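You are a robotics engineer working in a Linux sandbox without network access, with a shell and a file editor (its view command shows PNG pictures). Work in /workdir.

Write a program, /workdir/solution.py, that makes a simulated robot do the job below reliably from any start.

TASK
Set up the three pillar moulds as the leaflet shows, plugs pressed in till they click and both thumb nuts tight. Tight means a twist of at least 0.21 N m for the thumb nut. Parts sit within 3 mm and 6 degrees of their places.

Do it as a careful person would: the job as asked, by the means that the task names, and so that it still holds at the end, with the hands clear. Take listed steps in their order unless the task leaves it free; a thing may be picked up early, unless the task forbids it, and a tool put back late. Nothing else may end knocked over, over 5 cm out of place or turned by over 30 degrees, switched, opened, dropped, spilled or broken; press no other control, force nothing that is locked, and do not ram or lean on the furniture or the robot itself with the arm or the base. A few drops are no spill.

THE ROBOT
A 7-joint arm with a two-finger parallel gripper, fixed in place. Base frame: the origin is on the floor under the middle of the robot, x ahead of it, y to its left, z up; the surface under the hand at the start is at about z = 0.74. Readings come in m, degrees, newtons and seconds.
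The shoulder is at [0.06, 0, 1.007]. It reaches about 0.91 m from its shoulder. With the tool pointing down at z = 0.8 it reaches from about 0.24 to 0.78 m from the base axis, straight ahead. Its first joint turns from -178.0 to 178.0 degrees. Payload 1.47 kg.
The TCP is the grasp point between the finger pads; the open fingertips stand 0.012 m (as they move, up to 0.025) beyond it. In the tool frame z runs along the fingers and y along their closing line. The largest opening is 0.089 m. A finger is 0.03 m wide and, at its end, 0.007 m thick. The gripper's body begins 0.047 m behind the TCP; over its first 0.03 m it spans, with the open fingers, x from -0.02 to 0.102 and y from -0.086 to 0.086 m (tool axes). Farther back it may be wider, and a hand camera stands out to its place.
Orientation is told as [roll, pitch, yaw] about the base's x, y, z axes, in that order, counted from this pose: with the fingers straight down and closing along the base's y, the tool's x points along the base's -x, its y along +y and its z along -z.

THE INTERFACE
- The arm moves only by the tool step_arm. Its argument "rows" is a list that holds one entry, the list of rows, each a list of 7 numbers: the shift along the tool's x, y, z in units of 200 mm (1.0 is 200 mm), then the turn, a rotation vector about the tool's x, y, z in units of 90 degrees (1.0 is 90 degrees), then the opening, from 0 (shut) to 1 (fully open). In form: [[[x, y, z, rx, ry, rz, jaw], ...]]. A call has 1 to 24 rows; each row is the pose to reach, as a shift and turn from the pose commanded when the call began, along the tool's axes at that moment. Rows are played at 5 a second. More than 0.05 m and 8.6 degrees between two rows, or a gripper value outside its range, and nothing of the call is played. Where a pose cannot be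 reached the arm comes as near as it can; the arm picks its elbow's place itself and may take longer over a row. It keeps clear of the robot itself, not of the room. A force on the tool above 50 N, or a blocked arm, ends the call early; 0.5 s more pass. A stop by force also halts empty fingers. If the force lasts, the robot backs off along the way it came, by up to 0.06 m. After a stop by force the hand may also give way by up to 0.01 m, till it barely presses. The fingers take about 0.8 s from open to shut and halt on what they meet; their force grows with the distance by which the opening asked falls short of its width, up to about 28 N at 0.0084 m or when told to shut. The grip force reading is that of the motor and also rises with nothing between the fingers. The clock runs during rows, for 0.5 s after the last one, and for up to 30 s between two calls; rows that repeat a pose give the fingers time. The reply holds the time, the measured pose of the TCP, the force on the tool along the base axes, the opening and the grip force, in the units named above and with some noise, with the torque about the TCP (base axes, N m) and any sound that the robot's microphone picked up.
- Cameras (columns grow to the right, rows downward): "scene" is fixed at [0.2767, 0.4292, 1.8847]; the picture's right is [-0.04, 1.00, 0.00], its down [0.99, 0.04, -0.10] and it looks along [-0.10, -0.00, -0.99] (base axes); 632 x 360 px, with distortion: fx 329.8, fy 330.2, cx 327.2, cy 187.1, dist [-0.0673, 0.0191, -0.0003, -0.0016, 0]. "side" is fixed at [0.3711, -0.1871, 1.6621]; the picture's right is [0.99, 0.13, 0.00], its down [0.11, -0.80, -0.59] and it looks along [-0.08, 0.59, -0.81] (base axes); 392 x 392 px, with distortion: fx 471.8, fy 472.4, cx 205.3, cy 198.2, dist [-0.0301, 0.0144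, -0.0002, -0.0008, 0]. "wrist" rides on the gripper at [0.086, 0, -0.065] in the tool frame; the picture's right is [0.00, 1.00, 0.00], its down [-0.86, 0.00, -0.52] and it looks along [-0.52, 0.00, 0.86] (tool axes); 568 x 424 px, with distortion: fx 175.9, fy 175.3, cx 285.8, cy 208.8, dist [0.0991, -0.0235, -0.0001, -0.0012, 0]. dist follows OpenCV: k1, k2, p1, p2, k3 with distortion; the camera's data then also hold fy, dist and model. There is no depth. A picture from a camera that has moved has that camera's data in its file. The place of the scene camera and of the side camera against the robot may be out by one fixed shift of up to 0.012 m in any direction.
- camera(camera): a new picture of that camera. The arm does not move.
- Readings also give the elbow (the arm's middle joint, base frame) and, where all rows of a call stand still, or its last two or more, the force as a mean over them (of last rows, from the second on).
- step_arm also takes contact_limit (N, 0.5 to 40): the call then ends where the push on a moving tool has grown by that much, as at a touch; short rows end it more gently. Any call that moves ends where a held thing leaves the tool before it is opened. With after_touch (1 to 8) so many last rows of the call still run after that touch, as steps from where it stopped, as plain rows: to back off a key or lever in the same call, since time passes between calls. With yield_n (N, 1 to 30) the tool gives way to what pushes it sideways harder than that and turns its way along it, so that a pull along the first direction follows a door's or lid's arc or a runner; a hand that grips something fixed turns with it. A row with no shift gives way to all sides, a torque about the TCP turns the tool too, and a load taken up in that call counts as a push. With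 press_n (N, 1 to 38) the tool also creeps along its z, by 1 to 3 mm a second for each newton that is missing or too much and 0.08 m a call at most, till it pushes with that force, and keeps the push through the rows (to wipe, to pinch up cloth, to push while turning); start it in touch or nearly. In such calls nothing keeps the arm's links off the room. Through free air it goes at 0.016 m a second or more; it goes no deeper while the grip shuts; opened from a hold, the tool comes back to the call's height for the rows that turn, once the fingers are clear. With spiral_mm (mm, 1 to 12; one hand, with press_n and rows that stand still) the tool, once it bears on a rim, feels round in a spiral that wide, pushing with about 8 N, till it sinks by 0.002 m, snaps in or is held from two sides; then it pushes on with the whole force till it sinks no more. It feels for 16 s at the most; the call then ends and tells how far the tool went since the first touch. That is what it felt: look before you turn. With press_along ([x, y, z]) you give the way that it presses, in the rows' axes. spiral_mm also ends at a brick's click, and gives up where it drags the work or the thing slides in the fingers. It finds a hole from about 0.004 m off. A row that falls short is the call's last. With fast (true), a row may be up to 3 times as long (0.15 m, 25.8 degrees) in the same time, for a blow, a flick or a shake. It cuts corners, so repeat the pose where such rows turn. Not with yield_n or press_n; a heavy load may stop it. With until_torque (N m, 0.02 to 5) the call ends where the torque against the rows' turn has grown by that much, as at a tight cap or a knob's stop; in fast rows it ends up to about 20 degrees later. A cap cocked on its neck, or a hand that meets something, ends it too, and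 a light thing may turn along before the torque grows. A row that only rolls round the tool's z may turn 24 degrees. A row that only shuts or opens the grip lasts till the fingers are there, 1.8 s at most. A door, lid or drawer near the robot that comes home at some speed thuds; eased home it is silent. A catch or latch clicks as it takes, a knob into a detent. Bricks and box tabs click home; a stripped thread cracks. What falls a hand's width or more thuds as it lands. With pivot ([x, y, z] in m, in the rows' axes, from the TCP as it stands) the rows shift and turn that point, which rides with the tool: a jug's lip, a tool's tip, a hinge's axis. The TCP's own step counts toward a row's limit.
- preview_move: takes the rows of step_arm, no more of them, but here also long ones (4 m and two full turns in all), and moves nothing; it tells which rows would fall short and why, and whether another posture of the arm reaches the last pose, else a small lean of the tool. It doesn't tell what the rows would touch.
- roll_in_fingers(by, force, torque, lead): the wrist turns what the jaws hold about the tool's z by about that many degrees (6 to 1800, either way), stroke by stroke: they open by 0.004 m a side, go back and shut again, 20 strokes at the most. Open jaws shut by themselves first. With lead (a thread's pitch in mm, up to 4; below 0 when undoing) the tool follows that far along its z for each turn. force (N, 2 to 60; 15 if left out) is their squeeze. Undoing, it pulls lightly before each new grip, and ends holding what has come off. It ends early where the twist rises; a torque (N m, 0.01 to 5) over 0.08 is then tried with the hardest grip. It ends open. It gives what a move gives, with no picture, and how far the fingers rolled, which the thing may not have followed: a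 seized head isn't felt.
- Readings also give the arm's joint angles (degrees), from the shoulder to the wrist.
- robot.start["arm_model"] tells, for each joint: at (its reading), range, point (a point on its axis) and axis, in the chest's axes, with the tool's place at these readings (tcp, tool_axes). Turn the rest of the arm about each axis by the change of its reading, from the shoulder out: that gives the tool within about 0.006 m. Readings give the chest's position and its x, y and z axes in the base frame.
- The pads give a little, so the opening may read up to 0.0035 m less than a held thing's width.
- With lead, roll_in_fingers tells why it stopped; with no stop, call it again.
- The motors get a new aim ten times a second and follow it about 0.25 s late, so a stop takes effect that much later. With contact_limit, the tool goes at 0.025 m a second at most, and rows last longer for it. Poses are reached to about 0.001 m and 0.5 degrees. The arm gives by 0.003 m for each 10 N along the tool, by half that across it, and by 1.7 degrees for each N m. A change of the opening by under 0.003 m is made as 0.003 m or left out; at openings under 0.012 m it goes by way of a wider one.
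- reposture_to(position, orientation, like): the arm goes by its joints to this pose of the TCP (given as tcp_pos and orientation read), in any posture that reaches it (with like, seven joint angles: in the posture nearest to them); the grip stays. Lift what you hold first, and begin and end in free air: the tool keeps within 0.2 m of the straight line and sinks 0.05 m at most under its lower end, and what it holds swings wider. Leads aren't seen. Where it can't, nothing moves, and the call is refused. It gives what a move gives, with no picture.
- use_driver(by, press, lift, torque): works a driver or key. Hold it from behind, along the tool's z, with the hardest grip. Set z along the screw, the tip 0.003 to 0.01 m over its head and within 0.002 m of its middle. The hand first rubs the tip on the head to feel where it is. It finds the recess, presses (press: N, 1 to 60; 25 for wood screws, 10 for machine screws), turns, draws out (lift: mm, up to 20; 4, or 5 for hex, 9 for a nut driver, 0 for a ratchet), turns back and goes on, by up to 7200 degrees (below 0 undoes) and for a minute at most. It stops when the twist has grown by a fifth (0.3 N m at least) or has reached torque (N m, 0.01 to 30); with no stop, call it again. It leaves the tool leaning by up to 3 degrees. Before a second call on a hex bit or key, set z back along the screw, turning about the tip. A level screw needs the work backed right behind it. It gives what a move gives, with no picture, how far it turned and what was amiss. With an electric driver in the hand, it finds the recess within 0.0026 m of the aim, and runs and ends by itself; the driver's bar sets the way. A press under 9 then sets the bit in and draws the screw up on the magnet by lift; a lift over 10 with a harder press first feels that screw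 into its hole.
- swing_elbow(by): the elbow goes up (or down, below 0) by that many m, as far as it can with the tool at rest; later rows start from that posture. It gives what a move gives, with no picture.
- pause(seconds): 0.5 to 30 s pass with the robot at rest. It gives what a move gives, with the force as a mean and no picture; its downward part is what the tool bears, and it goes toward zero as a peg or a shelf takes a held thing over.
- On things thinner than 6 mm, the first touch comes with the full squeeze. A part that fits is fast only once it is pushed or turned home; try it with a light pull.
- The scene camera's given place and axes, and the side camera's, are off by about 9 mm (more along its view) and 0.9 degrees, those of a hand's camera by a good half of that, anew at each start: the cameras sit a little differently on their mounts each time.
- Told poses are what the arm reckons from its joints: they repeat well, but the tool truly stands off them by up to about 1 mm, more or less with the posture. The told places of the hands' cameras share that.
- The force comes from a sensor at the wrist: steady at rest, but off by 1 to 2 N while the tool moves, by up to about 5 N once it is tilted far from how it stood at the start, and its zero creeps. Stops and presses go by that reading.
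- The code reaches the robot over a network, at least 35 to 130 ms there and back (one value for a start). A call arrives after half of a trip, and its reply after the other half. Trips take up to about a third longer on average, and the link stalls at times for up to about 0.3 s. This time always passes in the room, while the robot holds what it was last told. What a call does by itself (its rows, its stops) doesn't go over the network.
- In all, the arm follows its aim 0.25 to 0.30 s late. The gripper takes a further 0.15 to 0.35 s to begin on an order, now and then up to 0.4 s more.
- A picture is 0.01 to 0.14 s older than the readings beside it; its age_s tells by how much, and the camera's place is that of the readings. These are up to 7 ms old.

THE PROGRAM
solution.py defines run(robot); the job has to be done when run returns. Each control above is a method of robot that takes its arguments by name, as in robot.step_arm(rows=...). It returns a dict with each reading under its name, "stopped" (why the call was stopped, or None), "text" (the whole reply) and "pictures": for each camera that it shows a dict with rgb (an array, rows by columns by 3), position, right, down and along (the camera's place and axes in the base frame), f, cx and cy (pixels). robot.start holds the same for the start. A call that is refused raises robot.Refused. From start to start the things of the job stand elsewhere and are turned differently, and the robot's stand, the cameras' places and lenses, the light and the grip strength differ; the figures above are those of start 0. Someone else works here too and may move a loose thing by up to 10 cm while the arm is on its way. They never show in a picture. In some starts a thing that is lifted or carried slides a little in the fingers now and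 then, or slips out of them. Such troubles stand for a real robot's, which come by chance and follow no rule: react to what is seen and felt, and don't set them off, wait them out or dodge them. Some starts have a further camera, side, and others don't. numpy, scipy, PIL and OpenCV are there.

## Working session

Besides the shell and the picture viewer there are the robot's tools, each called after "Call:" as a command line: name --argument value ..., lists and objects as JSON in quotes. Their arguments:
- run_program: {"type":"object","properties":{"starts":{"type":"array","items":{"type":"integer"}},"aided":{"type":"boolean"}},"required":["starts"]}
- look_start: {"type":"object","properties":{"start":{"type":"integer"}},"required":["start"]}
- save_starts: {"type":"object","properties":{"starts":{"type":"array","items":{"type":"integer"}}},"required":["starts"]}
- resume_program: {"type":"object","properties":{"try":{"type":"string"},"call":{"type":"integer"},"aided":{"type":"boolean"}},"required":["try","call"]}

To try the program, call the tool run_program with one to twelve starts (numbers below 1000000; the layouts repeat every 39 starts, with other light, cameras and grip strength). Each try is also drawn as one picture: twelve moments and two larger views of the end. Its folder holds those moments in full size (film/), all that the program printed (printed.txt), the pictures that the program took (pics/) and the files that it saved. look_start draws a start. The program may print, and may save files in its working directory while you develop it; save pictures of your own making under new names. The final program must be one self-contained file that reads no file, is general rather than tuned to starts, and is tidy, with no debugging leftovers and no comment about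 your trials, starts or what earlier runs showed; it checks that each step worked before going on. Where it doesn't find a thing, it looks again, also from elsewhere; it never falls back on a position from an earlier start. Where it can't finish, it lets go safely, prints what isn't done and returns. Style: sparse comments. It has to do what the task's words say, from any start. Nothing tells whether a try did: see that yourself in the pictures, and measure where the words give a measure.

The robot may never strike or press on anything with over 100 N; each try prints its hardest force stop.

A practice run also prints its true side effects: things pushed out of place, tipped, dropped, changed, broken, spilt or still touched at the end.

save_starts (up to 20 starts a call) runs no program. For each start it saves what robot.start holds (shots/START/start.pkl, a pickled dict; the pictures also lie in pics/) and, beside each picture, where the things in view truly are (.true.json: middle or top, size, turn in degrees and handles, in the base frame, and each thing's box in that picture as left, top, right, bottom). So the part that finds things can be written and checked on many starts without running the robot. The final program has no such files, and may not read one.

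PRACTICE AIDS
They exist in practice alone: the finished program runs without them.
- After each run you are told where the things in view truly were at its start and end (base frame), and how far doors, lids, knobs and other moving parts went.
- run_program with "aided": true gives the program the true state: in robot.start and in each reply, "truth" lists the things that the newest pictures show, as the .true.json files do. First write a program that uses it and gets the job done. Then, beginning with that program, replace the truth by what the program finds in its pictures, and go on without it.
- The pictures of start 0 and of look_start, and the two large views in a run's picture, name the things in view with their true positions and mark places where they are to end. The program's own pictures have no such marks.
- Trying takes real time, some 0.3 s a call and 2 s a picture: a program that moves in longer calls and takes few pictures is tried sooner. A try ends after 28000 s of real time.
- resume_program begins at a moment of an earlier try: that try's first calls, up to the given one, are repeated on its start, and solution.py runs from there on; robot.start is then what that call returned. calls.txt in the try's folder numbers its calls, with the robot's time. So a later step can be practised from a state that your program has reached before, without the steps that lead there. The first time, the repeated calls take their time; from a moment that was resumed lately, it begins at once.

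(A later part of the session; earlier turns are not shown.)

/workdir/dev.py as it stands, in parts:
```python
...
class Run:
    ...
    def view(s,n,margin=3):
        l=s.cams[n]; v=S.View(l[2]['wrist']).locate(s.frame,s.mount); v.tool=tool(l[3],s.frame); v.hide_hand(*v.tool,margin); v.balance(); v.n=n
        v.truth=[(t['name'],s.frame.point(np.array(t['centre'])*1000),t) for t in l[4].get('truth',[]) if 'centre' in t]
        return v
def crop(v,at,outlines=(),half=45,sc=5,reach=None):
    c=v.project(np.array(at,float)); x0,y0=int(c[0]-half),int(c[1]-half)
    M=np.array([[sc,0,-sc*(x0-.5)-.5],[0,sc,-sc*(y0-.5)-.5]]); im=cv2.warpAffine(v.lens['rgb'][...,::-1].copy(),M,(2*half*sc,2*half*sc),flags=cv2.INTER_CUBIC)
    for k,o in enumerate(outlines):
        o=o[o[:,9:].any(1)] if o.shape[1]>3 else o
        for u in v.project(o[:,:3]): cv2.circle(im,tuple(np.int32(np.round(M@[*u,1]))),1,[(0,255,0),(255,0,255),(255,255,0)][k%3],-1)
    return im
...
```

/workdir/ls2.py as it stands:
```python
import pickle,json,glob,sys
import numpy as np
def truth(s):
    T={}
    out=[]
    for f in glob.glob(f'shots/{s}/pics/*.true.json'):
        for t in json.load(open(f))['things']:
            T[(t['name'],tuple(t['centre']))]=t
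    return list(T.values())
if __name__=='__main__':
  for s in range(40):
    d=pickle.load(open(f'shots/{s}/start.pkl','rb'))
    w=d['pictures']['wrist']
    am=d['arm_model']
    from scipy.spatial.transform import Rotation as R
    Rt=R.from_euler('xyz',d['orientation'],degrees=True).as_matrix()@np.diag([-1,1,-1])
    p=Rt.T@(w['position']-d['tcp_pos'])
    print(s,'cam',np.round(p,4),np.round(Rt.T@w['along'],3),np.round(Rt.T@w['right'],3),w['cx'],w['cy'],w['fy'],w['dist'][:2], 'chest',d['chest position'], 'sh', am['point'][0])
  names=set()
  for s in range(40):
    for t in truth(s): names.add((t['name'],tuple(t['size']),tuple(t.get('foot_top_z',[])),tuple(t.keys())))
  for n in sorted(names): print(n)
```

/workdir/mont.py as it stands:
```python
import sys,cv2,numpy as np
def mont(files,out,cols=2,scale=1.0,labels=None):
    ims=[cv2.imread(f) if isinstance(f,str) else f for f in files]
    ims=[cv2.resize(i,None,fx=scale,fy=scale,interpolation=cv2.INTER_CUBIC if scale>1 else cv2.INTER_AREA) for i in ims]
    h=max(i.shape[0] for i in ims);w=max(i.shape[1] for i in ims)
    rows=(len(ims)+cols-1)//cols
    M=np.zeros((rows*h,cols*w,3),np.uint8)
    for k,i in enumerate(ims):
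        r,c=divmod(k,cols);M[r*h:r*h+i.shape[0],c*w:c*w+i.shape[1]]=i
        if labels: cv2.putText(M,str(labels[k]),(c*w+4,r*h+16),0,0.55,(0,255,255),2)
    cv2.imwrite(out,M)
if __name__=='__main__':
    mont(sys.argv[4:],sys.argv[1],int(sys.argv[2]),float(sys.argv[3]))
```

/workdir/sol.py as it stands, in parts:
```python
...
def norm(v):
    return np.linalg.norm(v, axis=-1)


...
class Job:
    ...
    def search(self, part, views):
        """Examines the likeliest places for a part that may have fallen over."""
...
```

View /workdir/runs/021_start4/film.png

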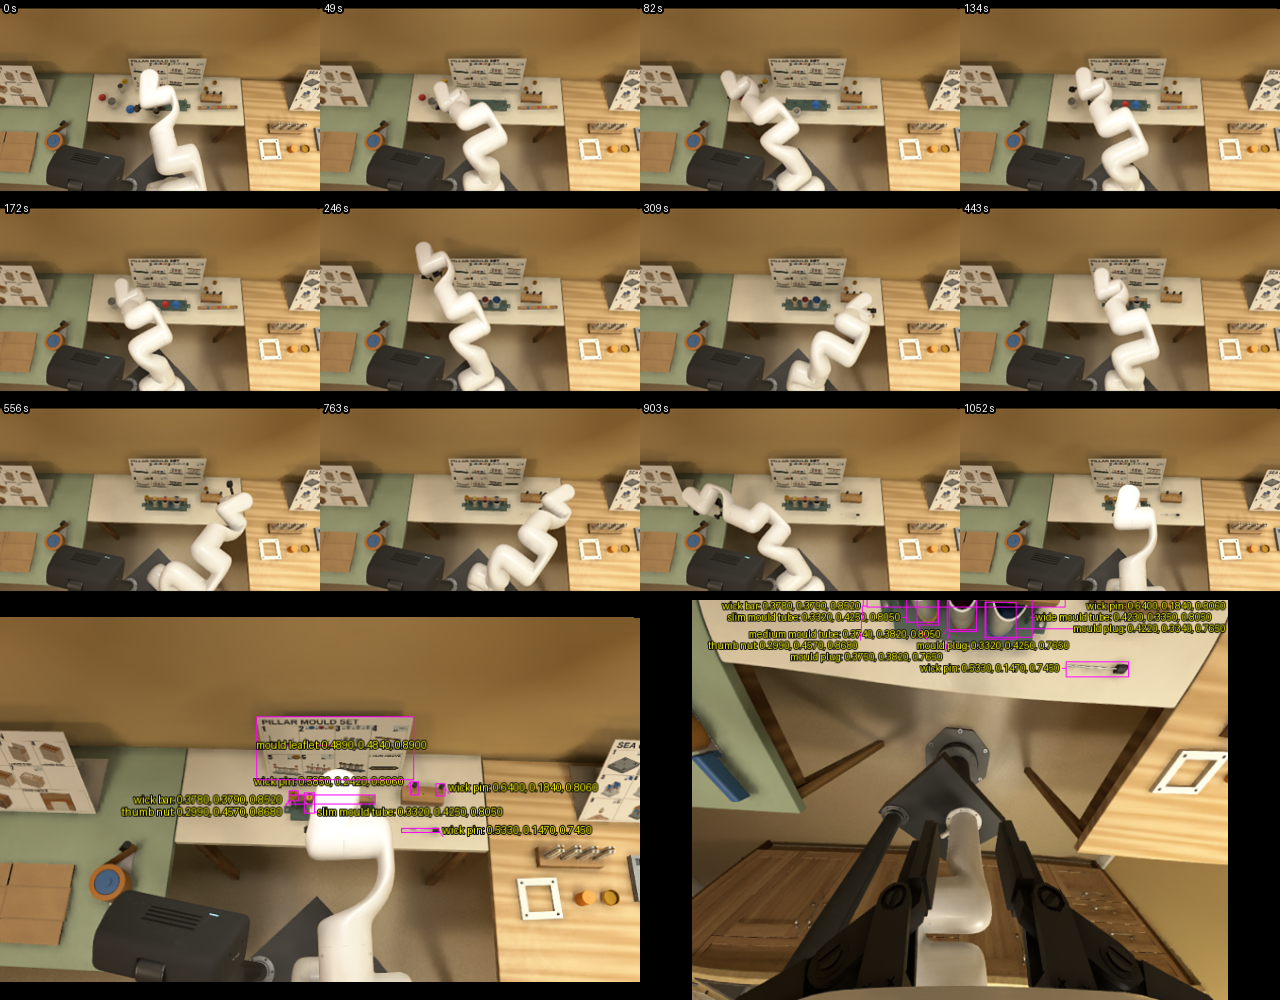

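Call:
run_program --starts '[29,35,16,6,15,11,19,20,21,22,23,24]' --aided true

```text
start 29: the program ran to its end; ended at 938 s after 325 calls; force stops 0; side effects: none; picture: runs/022_start29/film.png
truly, at the start (base frame, m): slim mould tube middle [0.235, 0.375, 0.78], turned -32.0 degrees; wick pin middle [0.447, 0.275, 0.806], turned 139.0 degrees; medium mould tube middle [0.029, 0.694, 0.78], turned -113.0 degrees; wick pin middle [0.478, 0.249, 0.806], turned 139.0 degrees; wide mould tube middle [0.111, 0.763, 0.78], turned -18.0 degrees; wick pin middle [0.508, 0.222, 0.806], turned 139.0 degrees; wick bar middle [0.409, 0.184, 0.747], turned -45.0 degrees; mould plug middle [0.14, 0.44, 0.752], turned -48.0 degrees; mould plug middle [0.061, 0.549, 0.752], turned 30.0 degrees; mould plug middle [0.088, 0.638, 0.752], turned 48.0 degrees; thumb nut middle [0.581, 0.188, 0.747], turned -83.0 degrees; thumb nut middle [0.362, 0.403, 0.747], turned 36.0 degrees; mould leaflet middle [0.351, 0.54, 0.89], turned -46.0 degrees
truly, at the end (base frame, m): slim mould tube middle [0.19, 0.496, 0.805], turned -3.0 degrees; wick pin middle [0.28, 0.406, 0.819], turned -151.0 degrees; medium mould tube middle [0.233, 0.453, 0.805], turned -108.0 degrees; wick pin middle [0.234, 0.453, 0.819], turned -132.0 degrees; wide mould tube middle [0.281, 0.405, 0.805], turned -138.0 degrees; wick pin middle [0.19, 0.496, 0.819], turned -86.0 degrees; wick bar middle [0.237, 0.449, 0.852], turned -45.0 degrees; mould plug middle [0.19, 0.496, 0.765], turned 23.0 degrees; mould plug middle [0.233, 0.453, 0.765], turned 11.0 degrees; mould plug middle [0.281, 0.405, 0.765], turned -54.0 degrees; thumb nut middle [0.158, 0.528, 0.867], turned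 -172.0 degrees; thumb nut middle [0.316, 0.37, 0.866], turned -119.0 degrees; mould leaflet middle [0.351, 0.54, 0.89], turned -46.0 degrees
Done.
t 938 cpu 37

start 35: the program ran to its end; ended at 1132 s after 400 calls; force stops 0; side effects: none; picture: runs/022_start35/film.png
truly, at the start (base frame, m): slim mould tube middle [0.539, 0.496, 0.78], turned 144.0 degrees; wick pin middle [0.632, -0.085, 0.806], turned 81.0 degrees; medium mould tube middle [0.567, 0.319, 0.78], turned 73.0 degrees; wick pin middle [0.625, -0.124, 0.806], turned 81.0 degrees; wide mould tube middle [0.582, 0.421, 0.78], turned -79.0 degrees; wick pin middle [0.618, -0.164, 0.806], turned 81.0 degrees; wick bar middle [0.514, -0.216, 0.747], turned 84.0 degrees; mould plug middle [0.756, 0.463, 0.752], turned 85.0 degrees; mould plug middle [0.648, 0.162, 0.752], turned -1.0 degrees; mould plug middle [0.682, 0.525, 0.752], turned -85.0 degrees; thumb nut middle [0.76, -0.163, 0.747], turned 179.0 degrees; thumb nut middle [0.682, -0.284, 0.747], turned 41.0 degrees
truly, at the end (base frame, m): slim mould tube middle [0.585, 0.167, 0.805], turned 160.0 degrees; wick pin middle [0.586, 0.039, 0.819], turned 171.0 degrees; medium mould tube middle [0.585, 0.106, 0.805], turned 56.0 degrees; wick pin middle [0.586, 0.106, 0.819], turned 165.0 degrees; wide mould tube middle [0.585, 0.039, 0.805], turned -69.0 degrees; wick pin middle [0.585, 0.167, 0.819], turned -134.0 degrees; wick bar middle [0.586, 0.1, 0.852], turned -90.0 degrees; mould plug middle [0.585, 0.166, 0.765], turned -105.0 degrees; mould plug middle [0.585, 0.105, 0.765], turned -171.0 degrees; mould plug middle [0.585, 0.038, 0.765], turned -37.0 degrees; thumb nut middle [0.585, -0.012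, 0.866], turned 41.0 degrees; thumb nut middle [0.585, 0.212, 0.867], turned -94.0 degrees
Setback: the blue plug is not where it was.
Done.
t 1132 cpu 54

start 16: the program ran to its end; ended at 873 s after 307 calls; force stops 0; side effects: none; picture: runs/022_start16/film.png
truly, at the start (base frame, m): slim mould tube middle [0.467, 0.538, 0.78], turned -19.0 degrees; wick pin middle [0.4, -0.108, 0.806], turned 80.0 degrees; medium mould tube middle [0.419, 0.304, 0.78], turned -36.0 degrees; wick pin middle [0.392, -0.148, 0.806], turned 80.0 degrees; wide mould tube middle [0.477, 0.455, 0.78], turned 16.0 degrees; wick pin middle [0.385, -0.187, 0.806], turned 80.0 degrees; wick bar middle [0.416, -0.37, 0.747], turned -4.0 degrees; mould plug middle [0.336, 0.268, 0.752], turned -174.0 degrees; mould plug middle [0.331, 0.534, 0.752], turned -104.0 degrees; mould plug middle [0.319, 0.021, 0.752], turned -24.0 degrees; thumb nut middle [0.443, -0.018, 0.747], turned 95.0 degrees; thumb nut middle [0.452, -0.297, 0.747], turned -19.0 degrees; pin block middle [0.393, -0.147, 0.76], turned -100.0 degrees; corner post middle [0.25, -0.555, 0.81], turned -90.0 degrees; mould leaflet middle [0.53, 0.067, 0.89], turned -88.0 degrees; corner post middle [0.25, -0.605, 0.81], turned -90.0 degrees
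truly, at the end (base frame, m): slim mould tube middle [0.385, 0.166, 0.805], turned -15.0 degrees; wick pin middle [0.386, 0.038, 0.819], turned 159.0 degrees; medium mould tube middle [0.385, 0.106, 0.805], turned -56.0 degrees; wick pin middle [0.385, 0.105, 0.819], turned 174.0 degrees; wide mould tube middle [0.385, 0.038, 0.805], turned 16.0 degrees; wick pin middle [0.385, 0.166, 0.819], turned -128.0 degrees; wick bar middle [0.386, 0.099, 0.852], turned -90.0 degrees; mould plug middle [0.385, 0.166, 0.765], turned -170.0 degrees; mould plug middle [0.385, 0.105, 0.765], turned -146.0 degrees; mould plug middle [0.385, 0.038, 0.765], turned -98.0 degrees; thumb nut middle [0.385, 0.212, 0.867], turned 174.0 degrees; thumb nut middle [0.385, -0.012, 0.866], turned 53.0 degrees; mould leaflet middle [0.53, 0.067, 0.89], turned -88.0 degrees; pin block middle [0.392, -0.147, 0.76], turned -101.0 degrees
Done.
t 873 cpu 37

start 6: the program ran to its end; ended at 954 s after 352 calls; force stops 0; side effects: none; picture: runs/022_start6/film.png
truly, at the start (base frame, m): slim mould tube middle [0.045, 0.557, 0.78], turned -34.0 degrees; wick pin middle [0.52, 0.193, 0.806], turned 160.0 degrees; medium mould tube middle [0.207, 0.646, 0.78], turned -123.0 degrees; wick pin middle [0.558, 0.179, 0.806], turned 160.0 degrees; wide mould tube middle [0.082, 0.69, 0.78], turned 81.0 degrees; wick pin middle [0.596, 0.166, 0.806], turned 160.0 degrees; wick bar middle [0.586, 0.003, 0.747], turned 120.0 degrees; mould plug middle [0.267, 0.512, 0.752], turned 130.0 degrees; mould plug middle [-0.015, 0.622, 0.752], turned -172.0 degrees; mould plug middle [0.159, 0.509, 0.752], turned -15.0 degrees; thumb nut middle [0.39, 0.375, 0.747], turned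 -34.0 degrees; thumb nut middle [0.641, 0.265, 0.747], turned -51.0 degrees; mould leaflet middle [0.427, 0.482, 0.89], turned -46.0 degrees
truly, at the end (base frame, m): slim mould tube middle [0.261, 0.425, 0.805], turned -29.0 degrees; wick pin middle [0.351, 0.335, 0.819], turned -122.0 degrees; medium mould tube middle [0.304, 0.382, 0.805], turned -142.0 degrees; wick pin middle [0.305, 0.383, 0.819], turned -149.0 degrees; wide mould tube middle [0.351, 0.335, 0.805], turned 90.0 degrees; wick pin middle [0.261, 0.426, 0.819], turned -96.0 degrees; wick bar middle [0.308, 0.379, 0.852], turned -45.0 degrees; mould plug middle [0.261, 0.425, 0.765], turned 50.0 degrees; mould plug middle [0.304, 0.382, 0.765], turned -172.0 degrees; mould plug middle [0.351, 0.334, 0.765], turned -120.0 degrees; thumb nut middle [0.228, 0.457, 0.867], turned 120.0 degrees; thumb nut middle [0.387, 0.299, 0.866], turned 120.0 degrees; mould leaflet middle [0.427, 0.482, 0.89], turned -46.0 degrees
Setback: stopped in row 4: the held thing left the tool; the commanded pose is now the measured one.
Done.
t 954 cpu 42

start 15: the program ran to its end; ended at 1531 s after 698 calls; force stops 0; side effects: none; picture: runs/022_start15/film.png
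truly, at the start (base frame, m): slim mould tube middle [0.498, 0.39, 0.78], turned 54.0 degrees; wick pin middle [0.405, -0.2, 0.806], turned 111.0 degrees; medium mould tube middle [0.447, 0.135, 0.78], turned 47.0 degrees; wick pin middle [0.419, -0.238, 0.806], turned 111.0 degrees; wide mould tube middle [0.353, 0.475, 0.78], turned -112.0 degrees; wick pin middle [0.433, -0.275, 0.806], turned 111.0 degrees; wick bar middle [0.309, -0.142, 0.747], turned -79.0 degrees; mould plug middle [0.321, 0.329, 0.752], turned 60.0 degrees; mould plug middle [0.439, 0.257, 0.752], turned -168.0 degrees; mould plug middle [0.354, 0.218, 0.752], turned -67.0 degrees; thumb nut middle [0.52, -0.238, 0.747], turned -127.0 degrees; thumb nut middle [0.398, -0.438, 0.747], turned -155.0 degrees; pin block middle [0.42, -0.236, 0.76], turned -69.0 degrees; mould leaflet middle [0.545, 0.05, 0.89], turned -90.0 degrees
truly, at the end (base frame, m): slim mould tube middle [0.385, 0.116, 0.805], turned 58.0 degrees; wick pin middle [0.385, -0.012, 0.819], turned 71.0 degrees; medium mould tube middle [0.385, 0.055, 0.805], turned -48.0 degrees; wick pin middle [0.386, 0.055, 0.819], turned 165.0 degrees; wide mould tube middle [0.385, -0.013, 0.805], turned 143.0 degrees; wick pin middle [0.385, 0.117, 0.819], turned -136.0 degrees; wick bar middle [0.386, 0.05, 0.852], turned -90.0 degrees; mould plug middle [0.385, 0.116, 0.765], turned 78.0 degrees; mould plug middle [0.385, 0.055, 0.765], turned -9.0 degrees; mould plug middle [0.385, -0.012, 0.765], turned -54.0 degrees; thumb nut middle [0.385, -0.062, 0.866], turned -70.0 degrees; thumb nut middle [0.385, 0.162, 0.867], turned 138.0 degrees; mould leaflet middle [0.545, 0.05, 0.89], turned -90.0 degrees
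Setback: the red plug is not where it was.
Setback: stopped in row 8: the held thing left the tool; the commanded pose is now the measured one.
Setback: a pin does not go home.
Setback: a pin does not go home.
Setback: a pin does not go home.
Setback: a pin does not go home.
Done.
t 1531 cpu 56

start 11: the program ran to its end; ended at 367 s after 217 calls; force stops 0; side effects: none; picture: runs/022_start11/film.png
truly, at the start (base frame, m): slim mould tube middle [0.066, 0.457, 0.78], turned -93.0 degrees; wick pin middle [0.389, 0.275, 0.806], turned 135.0 degrees; medium mould tube middle [0.072, 0.673, 0.78], turned -179.0 degrees; wick pin middle [0.417, 0.246, 0.806], turned 135.0 degrees; wide mould tube middle [-0.041, 0.606, 0.78], turned 9.0 degrees; wick pin middle [0.445, 0.218, 0.806], turned 135.0 degrees; wick bar middle [0.369, 0.159, 0.747], turned -50.0 degrees; mould plug middle [0.015, 0.774, 0.752], turned -114.0 degrees; mould plug middle [-0.124, 0.684, 0.752], turned 48.0 degrees; mould plug middle [0.046, 0.577, 0.752], turned -48.0 degrees; thumb nut middle [0.511, 0.075, 0.747], turned -142.0 degrees; thumb nut middle [0.488, 0.358, 0.747], turned 60.0 degrees; mould leaflet middle [0.292, 0.521, 0.89], turned -43.0 degrees
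truly, at the end (base frame, m): slim mould tube middle [0.155, 0.461, 0.805], turned -77.0 degrees; wick pin middle [0.389, 0.275, 0.806], turned 135.0 degrees; medium mould tube middle [0.198, 0.417, 0.805], turned 86.0 degrees; wick pin middle [0.417, 0.246, 0.806], turned 135.0 degrees; wide mould tube middle [0.246, 0.37, 0.805], turned -4.0 degrees; wick pin middle [0.445, 0.218, 0.806], turned 135.0 degrees; wick bar middle [0.165, 0.365, 0.747], turned -49.0 degrees; mould plug middle [0.155, 0.46, 0.765], turned 151.0 degrees; mould plug middle [0.198, 0.417, 0.765], turned 32.0 degrees; mould plug middle [0.245, 0.37, 0.765], turned 178.0 degrees; thumb nut middle [0.511, 0.075, 0.747], turned -142.0 degrees; thumb nut middle [0.488, 0.358, 0.747], turned 60.0 degrees; mould leaflet middle [0.292, 0.521, 0.89], turned -43.0 degrees
Setback: stopped in row 17: the held thing left the tool; the commanded pose is now the measured one.
Not done: bar not found, nut not fitted, nut not fitted, pin not fitted, pin not fitted, pin not fitted, nuts not tight.
t 367 cpu 38

start 19: the program ran to its end; ended at 979 s after 343 calls; force stops 0; side effects: none; picture: runs/022_start19/film.png
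truly, at the start (base frame, m): slim mould tube middle [0.134, 0.423, 0.78], turned 61.0 degrees; wick pin middle [0.461, 0.255, 0.806], turned 138.0 degrees; medium mould tube middle [0.065, 0.662, 0.78], turned 26.0 degrees; wick pin middle [0.49, 0.228, 0.806], turned 138.0 degrees; wide mould tube middle [0.132, 0.58, 0.78], turned 153.0 degrees; wick pin middle [0.52, 0.201, 0.806], turned 138.0 degrees; wick bar middle [0.495, 0.094, 0.747], turned -45.0 degrees; mould plug middle [0.007, 0.595, 0.752], turned -129.0 degrees; mould plug middle [-0.035, 0.678, 0.752], turned -90.0 degrees; mould plug middle [0.25, 0.34, 0.752], turned -138.0 degrees; thumb nut middle [0.579, 0.263, 0.747], turned 178.0 degrees; thumb nut middle [0.346, 0.194, 0.747], turned 5.0 degrees; mould leaflet middle [0.351, 0.524, 0.89], turned -51.0 degrees; pin block middle [0.491, 0.229, 0.76], turned -42.0 degrees
truly, at the end (base frame, m): slim mould tube middle [0.261, 0.426, 0.805], turned 99.0 degrees; wick pin middle [0.352, 0.334, 0.819], turned -148.0 degrees; medium mould tube middle [0.304, 0.381, 0.805], turned 41.0 degrees; wick pin middle [0.305, 0.383, 0.819], turned -133.0 degrees; wide mould tube middle [0.351, 0.335, 0.805], turned 158.0 degrees; wick pin middle [0.261, 0.425, 0.819], turned -89.0 degrees; wick bar middle [0.308, 0.378, 0.852], turned -45.0 degrees; mould plug middle [0.261, 0.425, 0.765], turned -99.0 degrees; mould plug middle [0.304, 0.382, 0.765], turned -96.0 degrees; mould plug middle [0.351, 0.334, 0.764], turned 147.0 degrees; thumb nut middle [0.228, 0.457, 0.867], turned -22.0 degrees; thumb nut middle [0.387, 0.299, 0.866], turned 116.0 degrees; mould leaflet middle [0.351, 0.524, 0.89], turned -51.0 degrees
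Setback: stopped in row 8: the held thing left the tool; the commanded pose is now the measured one.
Done.
t 979 cpu 36

start 20: the program ran to its end; ended at 3 s after 2 calls; force stops 0; side effects: none; picture: runs/022_start20/film.png
truly, at the start (base frame, m): slim mould tube middle [0.854, -0.17, 0.78], turned -179.0 degrees; wick pin middle [0.304, -0.535, 0.806], turned 55.0 degrees; medium mould tube middle [0.727, -0.006, 0.78], turned -100.0 degrees; wick pin middle [0.281, -0.567, 0.806], turned 55.0 degrees; wide mould tube middle [0.809, -0.053, 0.78], turned 117.0 degrees; wick pin middle [0.258, -0.6, 0.806], turned 55.0 degrees; wick bar middle [0.225, -0.499, 0.747], turned -136.0 degrees; mould plug middle [0.781, -0.214, 0.752], turned -120.0 degrees; mould plug middle [0.587, -0.168, 0.752], turned -124.0 degrees; mould plug middle [0.699, -0.119, 0.752], turned -17.0 degrees; thumb nut middle [0.221, -0.693, 0.747], turned -63.0 degrees; thumb nut middle [0.399, -0.613, 0.747], turned 40.0 degrees
truly, at the end (base frame, m): slim mould tube middle [0.854, -0.17, 0.78], turned -179.0 degrees; wick pin middle [0.304, -0.535, 0.806], turned 55.0 degrees; medium mould tube middle [0.727, -0.006, 0.78], turned -100.0 degrees; wick pin middle [0.281, -0.567, 0.806], turned 55.0 degrees; wide mould tube middle [0.809, -0.053, 0.78], turned 117.0 degrees; wick pin middle [0.258, -0.6, 0.806], turned 55.0 degrees; wick bar middle [0.225, -0.499, 0.747], turned -136.0 degrees; mould plug middle [0.781, -0.214, 0.752], turned -120.0 degrees; mould plug middle [0.587, -0.168, 0.752], turned -124.0 degrees; mould plug middle [0.699, -0.119, 0.752], turned -17.0 degrees; thumb nut middle [0.221, -0.693, 0.747], turned -63.0 degrees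; thumb nut middle [0.399, -0.613, 0.747], turned 40.0 degrees; mould leaflet middle [0.581, -0.405, 0.89], turned -130.0 degrees
Stopped: a pose is out of reach.
Not done: yellow plug not found, red plug not found, blue plug not found, wide tube not found, medium tube not found, slim tube not found, bar not found, nut not found, nut not found, pin not found, pin not found, pin not found, nuts not tight.
t 3 cpu 0

start 21: the program ran to its end; ended at 359 s after 218 calls; force stops 0; side effects: md bar on the floor; picture: runs/022_start21/film.png
truly, at the start (base frame, m): slim mould tube middle [0.163, 0.793, 0.78], turned -85.0 degrees; wick pin middle [0.532, 0.245, 0.806], turned 126.0 degrees; medium mould tube middle [0.289, 0.542, 0.78], turned 64.0 degrees; wick pin middle [0.555, 0.213, 0.806], turned 126.0 degrees; wide mould tube middle [0.18, 0.544, 0.78], turned -157.0 degrees; wick pin middle [0.579, 0.18, 0.806], turned 126.0 degrees; wick bar middle [0.555, 0.096, 0.747], turned -41.0 degrees; mould plug middle [0.198, 0.719, 0.752], turned -178.0 degrees; mould plug middle [0.225, 0.628, 0.752], turned 85.0 degrees; mould plug middle [0.307, 0.348, 0.752], turned 148.0 degrees; thumb nut middle [0.4, 0.254, 0.747], turned 161.0 degrees; thumb nut middle [0.699, 0.157, 0.747], turned 178.0 degrees
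truly, at the end (base frame, m): slim mould tube middle [0.332, 0.425, 0.805], turned -165.0 degrees; wick pin middle [0.532, 0.245, 0.806], turned 126.0 degrees; medium mould tube middle [0.375, 0.382, 0.805], turned 29.0 degrees; wick pin middle [0.555, 0.213, 0.806], turned 126.0 degrees; wide mould tube middle [0.423, 0.334, 0.805], turned 118.0 degrees; wick pin middle [0.579, 0.18, 0.806], turned 126.0 degrees; wick bar middle [0.32, -0.155, 0.007], turned -142.0 degrees; mould plug middle [0.332, 0.425, 0.765], turned -128.0 degrees; mould plug middle [0.375, 0.382, 0.765], turned 105.0 degrees; mould plug middle [0.422, 0.334, 0.765], turned 68.0 degrees; thumb nut middle [0.4, 0.254, 0.747], turned 161.0 degrees; thumb nut middle [0.699, 0.157, 0.747], turned 178.0 degrees; mould leaflet middle [0.494, 0.481, 0.89], turned -46.0 degrees
Setback: stopped in row 5: the held thing left the tool; the commanded pose is now the measured one.
Not done: bar not found, nut not fitted, nut not fitted, pin not fitted, pin not fitted, pin not fitted, nuts not tight.
t 359 cpu 34

start 22: the program ran to its end; ended at 926 s after 354 calls; force stops 0; side effects: none; picture: runs/022_start22/film.png
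truly, at the start (base frame, m): slim mould tube middle [0.322, 0.513, 0.78], turned 71.0 degrees; wick pin middle [0.545, 0.222, 0.806], turned 153.0 degrees; medium mould tube middle [0.307, 0.359, 0.78], turned 8.0 degrees; wick pin middle [0.58, 0.203, 0.806], turned 153.0 degrees; wide mould tube middle [0.182, 0.746, 0.78], turned -43.0 degrees; wick pin middle [0.616, 0.185, 0.806], turned 153.0 degrees; wick bar middle [0.531, 0.115, 0.747], turned -48.0 degrees; mould plug middle [0.182, 0.502, 0.752], turned -97.0 degrees; mould plug middle [0.039, 0.708, 0.752], turned 11.0 degrees; mould plug middle [0.139, 0.601, 0.752], turned 118.0 degrees; thumb nut middle [0.471, 0.245, 0.747], turned -157.0 degrees; thumb nut middle [0.722, 0.227, 0.747], turned 98.0 degrees; mould leaflet middle [0.448, 0.525, 0.89], turned -44.0 degrees
truly, at the end (base frame, m): slim mould tube middle [0.297, 0.461, 0.805], turned -9.0 degrees; wick pin middle [0.386, 0.37, 0.819], turned -127.0 degrees; medium mould tube middle [0.34, 0.418, 0.805], turned 8.0 degrees; wick pin middle [0.34, 0.418, 0.819], turned -148.0 degrees; wide mould tube middle [0.387, 0.369, 0.805], turned -173.0 degrees; wick pin middle [0.296, 0.461, 0.819], turned -87.0 degrees; wick bar middle [0.344, 0.414, 0.852], turned -45.0 degrees; mould plug middle [0.296, 0.46, 0.765], turned -54.0 degrees; mould plug middle [0.339, 0.417, 0.765], turned 18.0 degrees; mould plug middle [0.387, 0.37, 0.765], turned 17.0 degrees; thumb nut middle [0.264, 0.493, 0.867], turned 92.0 degrees; thumb nut middle [0.422, 0.334, 0.866], turned -154.0 degrees; mould leaflet middle [0.448, 0.525, 0.89], turned -44.0 degrees
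Setback: the bar is not where it was.
Done.
t 926 cpu 34

start 23: the program ran to its end; ended at 1166 s after 444 calls; force stops 0; side effects: none; picture: runs/022_start23/film.png
truly, at the start (base frame, m): slim mould tube middle [0.511, 0.321, 0.78], turned 22.0 degrees; wick pin middle [0.521, -0.139, 0.806], turned 84.0 degrees; medium mould tube middle [0.417, 0.136, 0.78], turned 36.0 degrees; wick pin middle [0.517, -0.179, 0.806], turned 84.0 degrees; wide mould tube middle [0.623, 0.492, 0.78], turned 3.0 degrees; wick pin middle [0.512, -0.219, 0.806], turned 84.0 degrees; wick bar middle [0.433, -0.04, 0.747], turned -81.0 degrees; mould plug middle [0.433, 0.414, 0.752], turned 75.0 degrees; mould plug middle [0.611, 0.39, 0.752], turned 13.0 degrees; mould plug middle [0.491, 0.528, 0.752], turned -112.0 degrees; thumb nut middle [0.571, -0.331, 0.747], turned 82.0 degrees; thumb nut middle [0.65, -0.16, 0.747], turned -109.0 degrees; pin block middle [0.518, -0.178, 0.76], turned -96.0 degrees; mould leaflet middle [0.629, 0.096, 0.89], turned -93.0 degrees
truly, at the end (base frame, m): slim mould tube middle [0.485, 0.167, 0.805], turned 47.0 degrees; wick pin middle [0.486, 0.038, 0.819], turned 159.0 degrees; medium mould tube middle [0.486, 0.105, 0.805], turned 31.0 degrees; wick pin middle [0.486, 0.105, 0.819], turned 170.0 degrees; wide mould tube middle [0.485, 0.038, 0.805], turned -137.0 degrees; wick pin middle [0.485, 0.167, 0.819], turned -132.0 degrees; wick bar middle [0.485, 0.1, 0.852], turned -90.0 degrees; mould plug middle [0.485, 0.166, 0.765], turned 67.0 degrees; mould plug middle [0.485, 0.105, 0.765], turned -29.0 degrees; mould plug middle [0.485, 0.038, 0.765], turned 129.0 degrees; thumb nut middle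 [0.485, 0.212, 0.867], turned -7.0 degrees; thumb nut middle [0.485, -0.012, 0.866], turned -4.0 degrees; mould leaflet middle [0.629, 0.096, 0.89], turned -93.0 degrees
Setback: the yellow plug is not where it was.
Setback: stopped in row 4: the held thing left the tool; the commanded pose is now the measured one.
Setback: the nut is not where it was.
Setback: the nut is not where it was.
Setback: the nut is not where it was.
Done.
t 1166 cpu 56

start 24: the program ran to its end; ended at 921 s after 323 calls; force stops 0; side effects: none; picture: runs/022_start24/film.png
truly, at the start (base frame, m): slim mould tube middle [0.449, 0.339, 0.78], turned 28.0 degrees; wick pin middle [0.375, -0.301, 0.806], turned 95.0 degrees; medium mould tube middle [0.538, 0.216, 0.78], turned -45.0 degrees; wick pin middle [0.378, -0.341, 0.806], turned 95.0 degrees; wide mould tube middle [0.358, 0.372, 0.78], turned 62.0 degrees; wick pin middle [0.382, -0.381, 0.806], turned 95.0 degrees; wick bar middle [0.315, -0.325, 0.747], turned -88.0 degrees; mould plug middle [0.441, 0.01, 0.752], turned 117.0 degrees; mould plug middle [0.425, 0.138, 0.752], turned -25.0 degrees; mould plug middle [0.349, 0.239, 0.752], turned -133.0 degrees; thumb nut middle [0.451, -0.302, 0.747], turned -174.0 degrees; thumb nut middle [0.442, -0.457, 0.747], turned -17.0 degrees; mould leaflet middle [0.532, -0.072, 0.89], turned -90.0 degrees
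truly, at the end (base frame, m): slim mould tube middle [0.385, 0.016, 0.805], turned 38.0 degrees; wick pin middle [0.386, -0.113, 0.819], turned 79.0 degrees; medium mould tube middle [0.385, -0.045, 0.805], turned 110.0 degrees; wick pin middle [0.386, -0.046, 0.819], turned 145.0 degrees; wide mould tube middle [0.385, -0.112, 0.805], turned -33.0 degrees; wick pin middle [0.386, 0.016, 0.819], turned -137.0 degrees; wick bar middle [0.385, -0.051, 0.852], turned -90.0 degrees; mould plug middle [0.385, 0.016, 0.765], turned -20.0 degrees; mould plug middle [0.385, -0.045, 0.765], turned -95.0 degrees; mould plug middle [0.385, -0.112, 0.765], turned 117.0 degrees; thumb nut middle [0.385, -0.162, 0.866], turned -152.0 degrees; thumb nut middle [0.385, 0.062, 0.867], turned -133.0 degrees; mould leaflet middle [0.532, -0.072, 0.89], turned -90.0 degrees
Done.
t 921 cpu 38
```

```bash
cd /workdir && cat > tr.sh <<'EOF'
#!/bin/bash
# tr.sh run k before after : context of the k-th TROUBLE
f=runs/$1/trace.txt; n=$(grep -n TROUBLE $f | sed -n "${2:-1}p" | cut -d: -f1); b=$((n-${3:-8})); [ $b -lt 1 ] && b=1
sed -n "$b,$((n+${4:-3}))p" $f | sed 's/^ *//' | cut -c1-${5:-200}
EOF
chmod +x tr.sh; cat runs/022_start20/trace.txt | cut -c1-250; echo; for s in 11 21; do ./tr.sh 022_start$s 1 12 2; grep "spot (.*bar" runs/022_start$s/trace.txt | tail -3; echo; done; for f in runs/01[5-8]*/trace.txt runs/02[12]*/trace.txt; do grep -B40 "left the tool" $f | grep "> carry\|!#.*left the tool" | grep -B1 "left the tool" | sed 's/^ *//' | cut -c1-75 | tr '\n' ' ' | sed "s|^|${f:5:11} |;s|$|\n|"; done
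```

```text
> survey
  > find_base
  > circle_base
    .#1 t1 step  p[-144.4 -275.8  344.2  -45.     0. ] w88.8 F[0. 0. 0.] q[  67  -45  -34 -151]  
    !#2 t3 step  p[ -82.5 -124.   299.9  -18.    -0.2] w88.8 F[-0.1 -0.2  0.2] q[ 110  -34  -86 -176]  {'out of reach, approached': 'row 5 (row 5: joint 7 at its end (1 is at the shoulder); short by 0.034 m and 5.0 degrees)'}
    TROUBLE a pose is out of reach

> reach_down [298.5 -61.8  28.1 174.5   0. ] bar[298.5 -61.8   0.   -5.5]
!#161 t295 step {'contact_limit': 5} p[298.9 -61.1  28.  174.2   0.4] w30.0 F[0.2 0.3 0.1] q[  55  -27    4 -105]  
.#162 t296 step  p[299.  -61.2  28.1 174.2   0.4] w18.0 F[ 0.2 -0.2  0.6] q[  55  -27    4 -105]  
> check_hold ([-1.   0.1  0. ] [-0.1 -1.   0. ]) (0 -3 3)
#163 cam TRUE wick bar [297.9 -61.4   7. ] rel [ 0.9 -0.4 21.1] tilt 0 yaw -6
= measure (0.58 bar[298.5 -61.   -0.   -6.   -0.4])
= measure (0.53 bar[301.7 -61.   -0.   -5.8  -0.4])
= measure (0.25 bar[298.1 -61.2  -0.   -6.1  -0.4])
> fit_bar bar*[  0.   0. 105.   0.]
> slide_on bar*[  0.   0. 105.   0.] 23.00 10
> carry bar*[  0.   0. 105.   0.] 31.00
!#164 t302 step  p[ -0.  -38.2 167.7 180.1   0. ] w0.0 F[ 0.3  0.5 -0.1] q[ 75  -2   0 -61] 17: the held thing left the tool {'heard': 'thud'}
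TROUBLE stopped in row 17: the held thing left the tool; the commanded pose is now the measured one
> back_off
.#165 t303 step  p[  0.  -38.1 168.  180.1  -0.1] w12.0 F[0.  0.2 0.1] q[ 75  -2   0 -61]  
  = spot (0.14 bar[ 19.  -25.4   0.   -9. ])
  = spot (0.13 bar[ 31.1 -17.1   0.   -5. ])
  = spot (0.10 bar[-33.  -15.7   0.  -12. ])

> reach_down [324.4 -74.8  28.1   3.9   0. ] bar[324.4 -74.8   0.    3.9]
!#161 t288 step {'contact_limit': 5} p[324.2 -74.6  27.8   4.    0.2] w29.9 F[ 0.   0.2 -0.1] q[ 33 -22  16  41]  
.#162 t290 step  p[324.2 -74.6  27.8   4.    0.2] w17.9 F[-0.4  0.2  0.7] q[ 33 -22  16  41]  
> check_hold ([1.  0.1 0. ] [-0.1  1.   0. ]) (0 -3 3)
#163 cam TRUE wick bar [325.4 -75.2   7. ] rel [ 1.   0.6 20.8] tilt 0 yaw 4
= measure (1.00 bar[323.9 -74.9  -0.    3.9   0.2])
= measure (0.92 bar[323.7 -74.9  -0.    3.9   0.2])
= measure (0.79 bar[323.4 -75.4  -0.    3.6   0.2])
> fit_bar bar*[  0.   0. 105.   0.]
> slide_on bar*[  0.   0. 105.   0.] 23.00 10
> carry bar*[  0.   0. 105.   0.] 31.00
!#164 t293 step  p[304.7 -74.8 101.6   3.9   0.2] w0.0 F[0.  0.  0.1] q[ 37 -25   9  47] 5: the held thing left the tool 
TROUBLE stopped in row 5: the held thing left the tool; the commanded pose is now the measured one
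> back_off
!#165 t294 step  p[304.6 -75.4 101.9   3.9   0.1] w12.0 F[ 0.1 -0.1  0.1] q[ 37 -25   9  47]  {'heard': 'thud, thud'}
  = spot (0.13 bar[-18.9 -24.6   0.   -4. ])
  = spot (0.13 bar[ 25.1 -12.6   0.   -4. ])
  = spot (0.09 bar[-21.1 -18.8   0.   17. ])

015_start0/ !#105 t162 step  p[-324.7    6.   185.8  140.2   -0.1] w0.0 F[ 0.   0.  -0. 
015_start1/ !#110 t161 step  p[-157.3    1.6  188.4  161.1    0. ] w0.0 F[0.2 0.1 1. ]  
015_start2/ !#104 t149 step  p[-43.6  61.6 153.5 270.    0.2] w22.8 F[ 0.1  0.5 -0.3] q 
017_start10 > carry medium tube*[-5.  0. 25.  0.] 19.00 !#100 t174 step  p[-218.6  -60.2   91.7  139.1    0.2] w0.0 F[0.3 0.5 0.1]  
017_start12 > carry nut*[-112.    0.  128.    0.] 8 !#149 t280 step  p[378.7 -60.3  49.7  56.3   0. ] w0.0 F[-0.2  0.4  0.4] q[ 
017_start7/ > carry wide tube*[62.  0. 25.  0.] 19.00 !#100 t168 step  p[-279.9   32.5   90.   130.    -0.3] w29.3 F[ 0.2  0.  -0 
017_start8/ > carry slim tube*[-66.   0.  25.   0.] 19.00 !#116 t209 step  p[-130.8  -56.2  131.8  159.9  -10.1] w0.0 F[-0.1  0.1  0. 
018_start15 > carry pin*[-5.  0. 21.  0.] 112.00 !#269 t836 step  p[ 62.5 -60.2 179.3  84.2   0.1] w0.0 F[-0.2 -0.4 -0.1] q[ 
018_start30 > carry medium tube[-265.4    6.     0.     0. ] 10 !#129 t215 step  p[-263.4   -2.2   95.7  -79.9  -30.3] w30.4 F[ 0.  -0.2  0 
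018_start6/ > carry nut[214.  -69.2   0.    0. ] 10 !#36 t60 step  p[111.1 -62.9 108.4 197.6  -9.9] w0.0 F[ 0.3 -0.1 -0.5] q[ 3 
021_start4/ > carry nut[424.2   0.1   0.   45. ] 10 !#273 t624 step  p[254.7  87.9 166.6 195.1   9.5] w0.0 F[ 0.3 -1.1  1.6] q[ 
022_start11 > carry bar*[  0.   0. 105.   0.] 31.00 !#164 t302 step  p[ -0.  -38.2 167.7 180.1   0. ] w0.0 F[ 0.3  0.5 -0.1] q[ 
022_start15 > carry nut*[-112.     0.   128.   206.5] 8 !#189 t378 step  p[426.6 -60.5  46.8  58.8   0. ] w0.0 F[-0.2 -0.7  0.3] q[ 
022_start19 > carry slim tube*[-66.   0.  25. 140.] 19.00 !#91 t162 step  p[-74.7  -9.1 126.2 138.4  -0.1] w0.0 F[-0.2  0.1 -0.2] q[  
022_start21 > carry bar*[  0.   0. 105.   0.] 31.00 !#164 t293 step  p[304.7 -74.8 101.6   3.9   0.2] w0.0 F[0.  0.  0.1] q[ 37 
022_start23 > carry bar*[  0.   0. 105.   0.] 31.00 !#171 t341 step  p[159.  -60.2 102.5   7.6   0.5] w0.0 F[ 0.4  0.3 -0.6] q[ 
022_start6/ > carry pin*[-66.   0.  21. 160.] 112.00 !#269 t803 step  p[354.1  43.2 178.6  50.    0.4] w0.0 F[-0.8  0.7 -0.5] q[ 
```

```bash
cd /workdir && python3 - <<'EOF'
from dev import *
ims=[]
R=Run('022_start11'); best=None
for n in R.cams:
    if n>165:
        v=R.view(n)
        for t in v.truth:
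            if 'bar' in t[0]:
                d=S.norm((v.position-t[1])[:2])
                if best is None or d<best[0]: best=(d,v,t)
d,v,t=best; print(t[1],t[2]); ims.append(crop(v,t[1],half=100,sc=3))
R=Run('022_start23')
txt=open('runs/022_start23/trace.txt').read().split('\n')
for i,l in enumerate(txt):
    if 'TROUBLE the nut' in l:
        print('\n'.join(x.strip()[:150] for x in txt[i-4:i+1])); n=int(re.search(r'#(\d+)',txt[i-3])[1]); at=np.array(re.search(r'\[(.*)\]',txt[i-4])[1].split(),float)[:3]
        v=R.view(n); ims.append(crop(v,at,half=50,sc=2))
cv2.imwrite('o.png',np.hstack([ims[0],np.vstack(ims[1:4])]))
EOF
./tr.sh 022_start15 3 14 6 170
```

```text
[  8.65 -60.62   7.  ] {'name': 'wick bar', 'centre': [0.165, 0.365, 0.747], 'size': [0.25, 0.018, 0.014], 'yaw': -49.0, 'tilt': 180, 'foot_top_z': [0.74, 0.754]}
> sight nut[260.1 165.    0.  -45. ]
#251 cam TRUE thumb nut [259.8 164.9   7. ] rel [23.2  0.5 58.5] tilt 0 yaw -19
= spot (0.61 nut[266.1 159.    0.  -45. ])
= measure (0.21 nut[265.8 157.2   0.  -45. ])
TROUBLE the nut is not where it was
> sight nut[259.6 165.3   0.  140. ]
#275 cam TRUE thumb nut [259.8 164.9   7. ] rel [-110.3    0.2  144.5] tilt 0 yaw -19
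= spot (-0.01 nut[251.6 173.3   0.  140. ])
= measure (0.33 nut[245.7 174.2   0.  140. ])
TROUBLE the nut is not where it was
> sight nut[260.3 164.8   0.  -45. ]
#301 cam TRUE thumb nut [259.8 164.9   7. ] rel [22.8 -0.3 58.1] tilt 0 yaw -19
= spot (0.61 nut[266.3 158.8   0.  -45. ])
= measure (0.21 nut[267.8 159.1   0.  -45. ])
TROUBLE the nut is not where it was
= measure (0.65 pin[250.8  17.5   8.   60. ])
.#359 t1021 step  p[250.3  16.4 163.   60.3   0.4] w26.9 F[-0.4 -0.3  0. ] q[ -9 -21  -5   3]  
> reach_down [250.8  17.5 134.1  60.    0. ] pin[250.8  17.5   8.   60. ]
!#360 t1023 step {'contact_limit': 5} p[250.8  18.  134.4  60.    0. ] w26.9 F[-0.1 -0.4 -0.2] q[ -9 -22  -3   2]  
.#361 t1025 step  p[250.8  17.9 134.3  60.    0. ] w15.0 F[-0.4 -0.1 -0.2] q[ -9 -22  -3   2]  
> check_hold ([0.5 0.9 0. ] [-0.9  0.5  0. ]) (0 -3 3)
> fit_pin pin*[62.  0. 21. 30.]
> carry pin*[62.  0. 21. 30.] 112.00
.#362 t1030 step  p[ 62.2   1.3 267.2  29.9   0. ] w15.0 F[-0.6 -0.7 -0.5] q[-8  5  2 56]  
> check_hold ([-0. -0. -1.] [-0.5  0.9  0. ]) (0 4 8 12)
.#363 t1030 step  p[ 62.7  -1.  259.4  29.9   0. ] w15.0 F[-0.4 -0.3 -0.6] q[-8  5  3 55]  
.#364 t1031 step  p[ 61.8   0.5 259.7  29.9   0. ] w15.0 F[-0.5 -0.2 -0.3] q[-8  5  3 56]  
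!#365 t1037 step {'contact_limit': 1.5} p[ 62.7   0.4 236.9  29.9  -0.1] w15.0 F[-0.7 -0.1 -0.6] q[-8  5  3 55]  
!#366 t1040 step {'contact_limit': 3} p[ 62.4   0.  170.7  29.9  -0.1] w15.0 F[-0.3  0.1 -0.5] q[-8  6  2 56] 16: TOUCH 
TROUBLE a pin does not go home
> back_off
.#367 t1042 step  p[ 62.5  -0.2 195.8  30.4   0. ] w15.0 F[-0.2 -1.  -0.2] q[-8  5  3 55]  
> fit_pin pin[250.8  17.5   8.   60. ]
> carry pin[250.8  17.5   8.   60. ] 46.00
.#368 t1046 step  p[251.2  17.  187.7  59.6  -0. ] w15.0 F[-0.1  0.2 -0.6] q[-11 -18  -5   4]  
> check_hold ([-0. -0. -1.] [-0.9  0.5  0. ]) (0 4 8 12)
```

View /workdir/o.png

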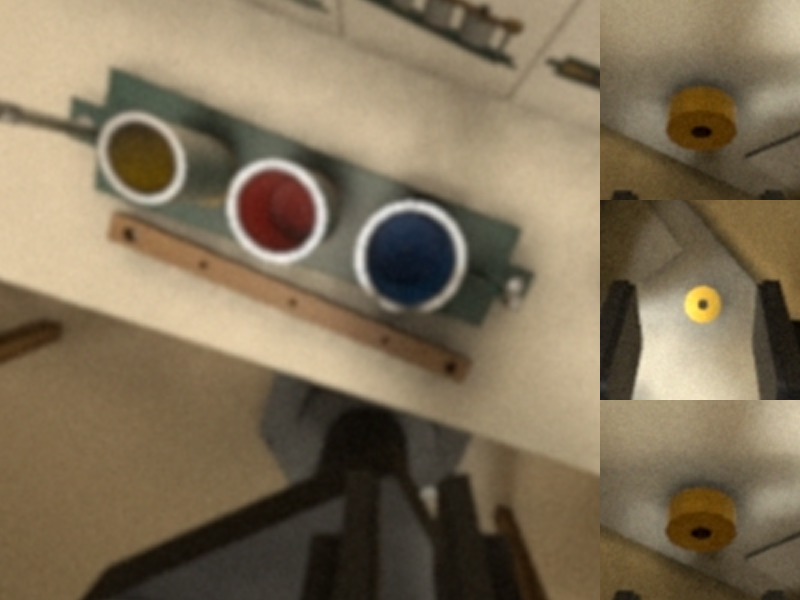

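```bash
cd /workdir && grep -n "> fit_pin\|limit': 3}\|limit': 1.5}\|TRUE wick pin" runs/022_start15/trace.txt | sed 's/  */ /g' | awk -F: '$1>520' | grep -v "TRUE" | cut -c1-150 | awk '/limit.: 1.5/{n++; last=$0; next} {if(n)print "   pecks",n,last; n=0; print}' | head -50; for s in 29 35 16 6 19 22 23 24; do grep -A40 "> fit_pin" runs/022_start$s/trace.txt | grep "limit': 3}" | sed 's/.*p\[//;s/F.*\]//' | awk '{printf "%s %s | ",$3,$7}'; echo; done
```

```text
677: > fit_pin pin*[-66. 0. 21. 160.]
   pecks 2 687: !#335 t970 step {'contact_limit': 1.5} p[-64.8 -0.3 237.5 160.4 0. ] w15.0 F[ 0.3 -0.1 -0.3] q[ 23 -3 -2 -50] 
688: !#336 t975 step {'contact_limit': 3} p[-64.7 -0.4 154.5 159.9 -0. ] w15.0 F[ 0.1 -0.4 -0.3] q[ 23 -3 -1 -50] 19: TOUCH 
713: > fit_pin pin*[ -5. 0. 21. 100.]
   pecks 1 719: !#350 t1005 step {'contact_limit': 1.5} p[ -5. -0.3 237.2 99.8 -0.1] w15.0 F[-0.4 -0.3 0. ] q[12 -2 -1 1] 
720: !#351 t1010 step {'contact_limit': 3} p[ -5. -0.3 146.8 99.8 0.1] w15.0 F[-0.3 -0.2 0.4] q[12 -2 -1 0] 19: TOUCH 
745: > fit_pin pin*[62. 0. 21. 30.]
   pecks 1 751: !#365 t1037 step {'contact_limit': 1.5} p[ 62.7 0.4 236.9 29.9 -0.1] w15.0 F[-0.7 -0.1 -0.6] q[-8 5 3 55] 
752: !#366 t1040 step {'contact_limit': 3} p[ 62.4 0. 170.7 29.9 -0.1] w15.0 F[-0.3 0.1 -0.5] q[-8 6 2 56] 16: TOUCH 
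756: > fit_pin pin[250.8 17.5 8. 60. ]
   pecks 9 786: !#395 t1082 step {'contact_limit': 1.5} p[252.1 20.7 158.5 59.8 0.2] w15.0 F[-0.5 -0.2 0.1] q[-11 -19 -3 2] 
787: !#396 t1084 step {'contact_limit': 3} p[251.8 20. 136. 59.8 0.3] w15.0 F[-0.6 -0.5 0. ] q[-11 -19 -3 2] 6: TOUCH 
835: > fit_pin pin*[62. 0. 21. 30.]
   pecks 13 877: !#466 t1182 step {'contact_limit': 1.5} p[ 62.8 1.8 236.6 30.2 0.2] w15.0 F[-0.6 -0.5 -0.4] q[-6 3 2 56] 
878: !#467 t1185 step {'contact_limit': 3} p[ 62.4 1.2 165.5 29.7 0.1] w15.0 F[-0.7 -0.4 -0.2] q[-6 4 2 57] 17: TOUCH 
882: > fit_pin pin[251.1 20. 8. 60. ]
   pecks 1 889: !#473 t1199 step {'contact_limit': 1.5} p[251.2 19.5 157.5 59.9 -0. ] w15.0 F[-1. -0.4 -0.4] q[ -9 -21 -4 3] 
890: !#474 t1201 step {'contact_limit': 3} p[251.1 19.7 133.4 59.9 0.1] w15.0 F[-0.3 -0.7 0.1] q[ -9 -21 -3 2] 6: TOUCH 
938: > fit_pin pin*[62. 0. 21. 30.]
   pecks 9 968: !#532 t1284 step {'contact_limit': 1.5} p[ 64. 1.6 236.2 30. -0.1] w15.0 F[ 0.1 -0.6 0.1] q[-6 3 2 56] 
969: !#533 t1288 step {'contact_limit': 3} p[ 63.1 0.8 171.6 29.5 0.1] w15.0 F[-0.5 -0.6 -0.7] q[-6 4 2 57] 15: TOUCH 
973: > fit_pin pin[251.2 20.5 8. 60. ]
   pecks 4 989: !#548 t1312 step {'contact_limit': 1.5} p[252.5 19.6 157.9 59.5 0.2] w15.0 F[-1.1 -0.7 -0.3] q[ -9 -21 -4 3] 
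990: !#549 t1314 step {'contact_limit': 3} p[251.6 19.5 133.6 60. 0.4] w15.0 F[-0.6 -0.6 -0.4] q[ -9 -21 -4 2] 6: TOUCH 
1038: > fit_pin pin*[62. 0. 21. 30.]
   pecks 15 1086: !#625 t1420 step {'contact_limit': 1.5} p[ 65. 2.1 236.7 30.2 -0.1] w15.0 F[-1.5 -0.7 -0.2] q[-6 3 2 56] 
1087: !#626 t1423 step {'contact_limit': 3} p[ 64.5 1.5 183.4 29.7 0.2] w15.0 F[-1.2 -0.9 -0.4] q[-6 3 2 56] 13: TOUCH 
1091: > fit_pin pin[251.7 19.5 8. 60. ]
   pecks 9 1122: !#656 t1465 step {'contact_limit': 1.5} p[252.5 21.3 157.6 59.8 0.1] w15.0 F[-1.3 -0.8 -0.5] q[ -9 -21 -4 3] 
1123: !#657 t1467 step {'contact_limit': 3} p[252.5 21.6 145.3 59.8 0.1] w15.0 F[-1.4 -0.1 0. ] q[ -9 -21 -4 3] 5: TOUCH 
1171: > fit_pin pin*[62. 0. 21. 30.]
   pecks 1 1177: !#691 t1520 step {'contact_limit': 1.5} p[ 61.5 0.3 237.4 30.1 -0.1] w15.0 F[-1.4 -0.6 -0.1] q[-5 3 1 56] 
1178: !#692 t1524 step {'contact_limit': 3} p[ 61.4 0. 154.3 30.1 0.2] w15.0 F[-1.5 -0.3 0. ] q[-6 4 2 57] 19: TOUCH 
147.2 19: | 146.9 19: | 146.8 19: | 
146.4 19: | 146.4 w14.8 | 146.2 19: | 
155.2 19: | 146.4 19: | 147. 19: | 
156.2 18: | 146.9 19: | 153.9 19: | 
148.6 w14.8 | 146.7 w14.8 | 146.3 19: | 
147.3 w14.9 | 146.5 19: | 148.3 19: | 
147. 19: | 148.3 19: | 148.3 19: | 
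155.2 19: | 146.6 19: | 147.2 19: | 
```

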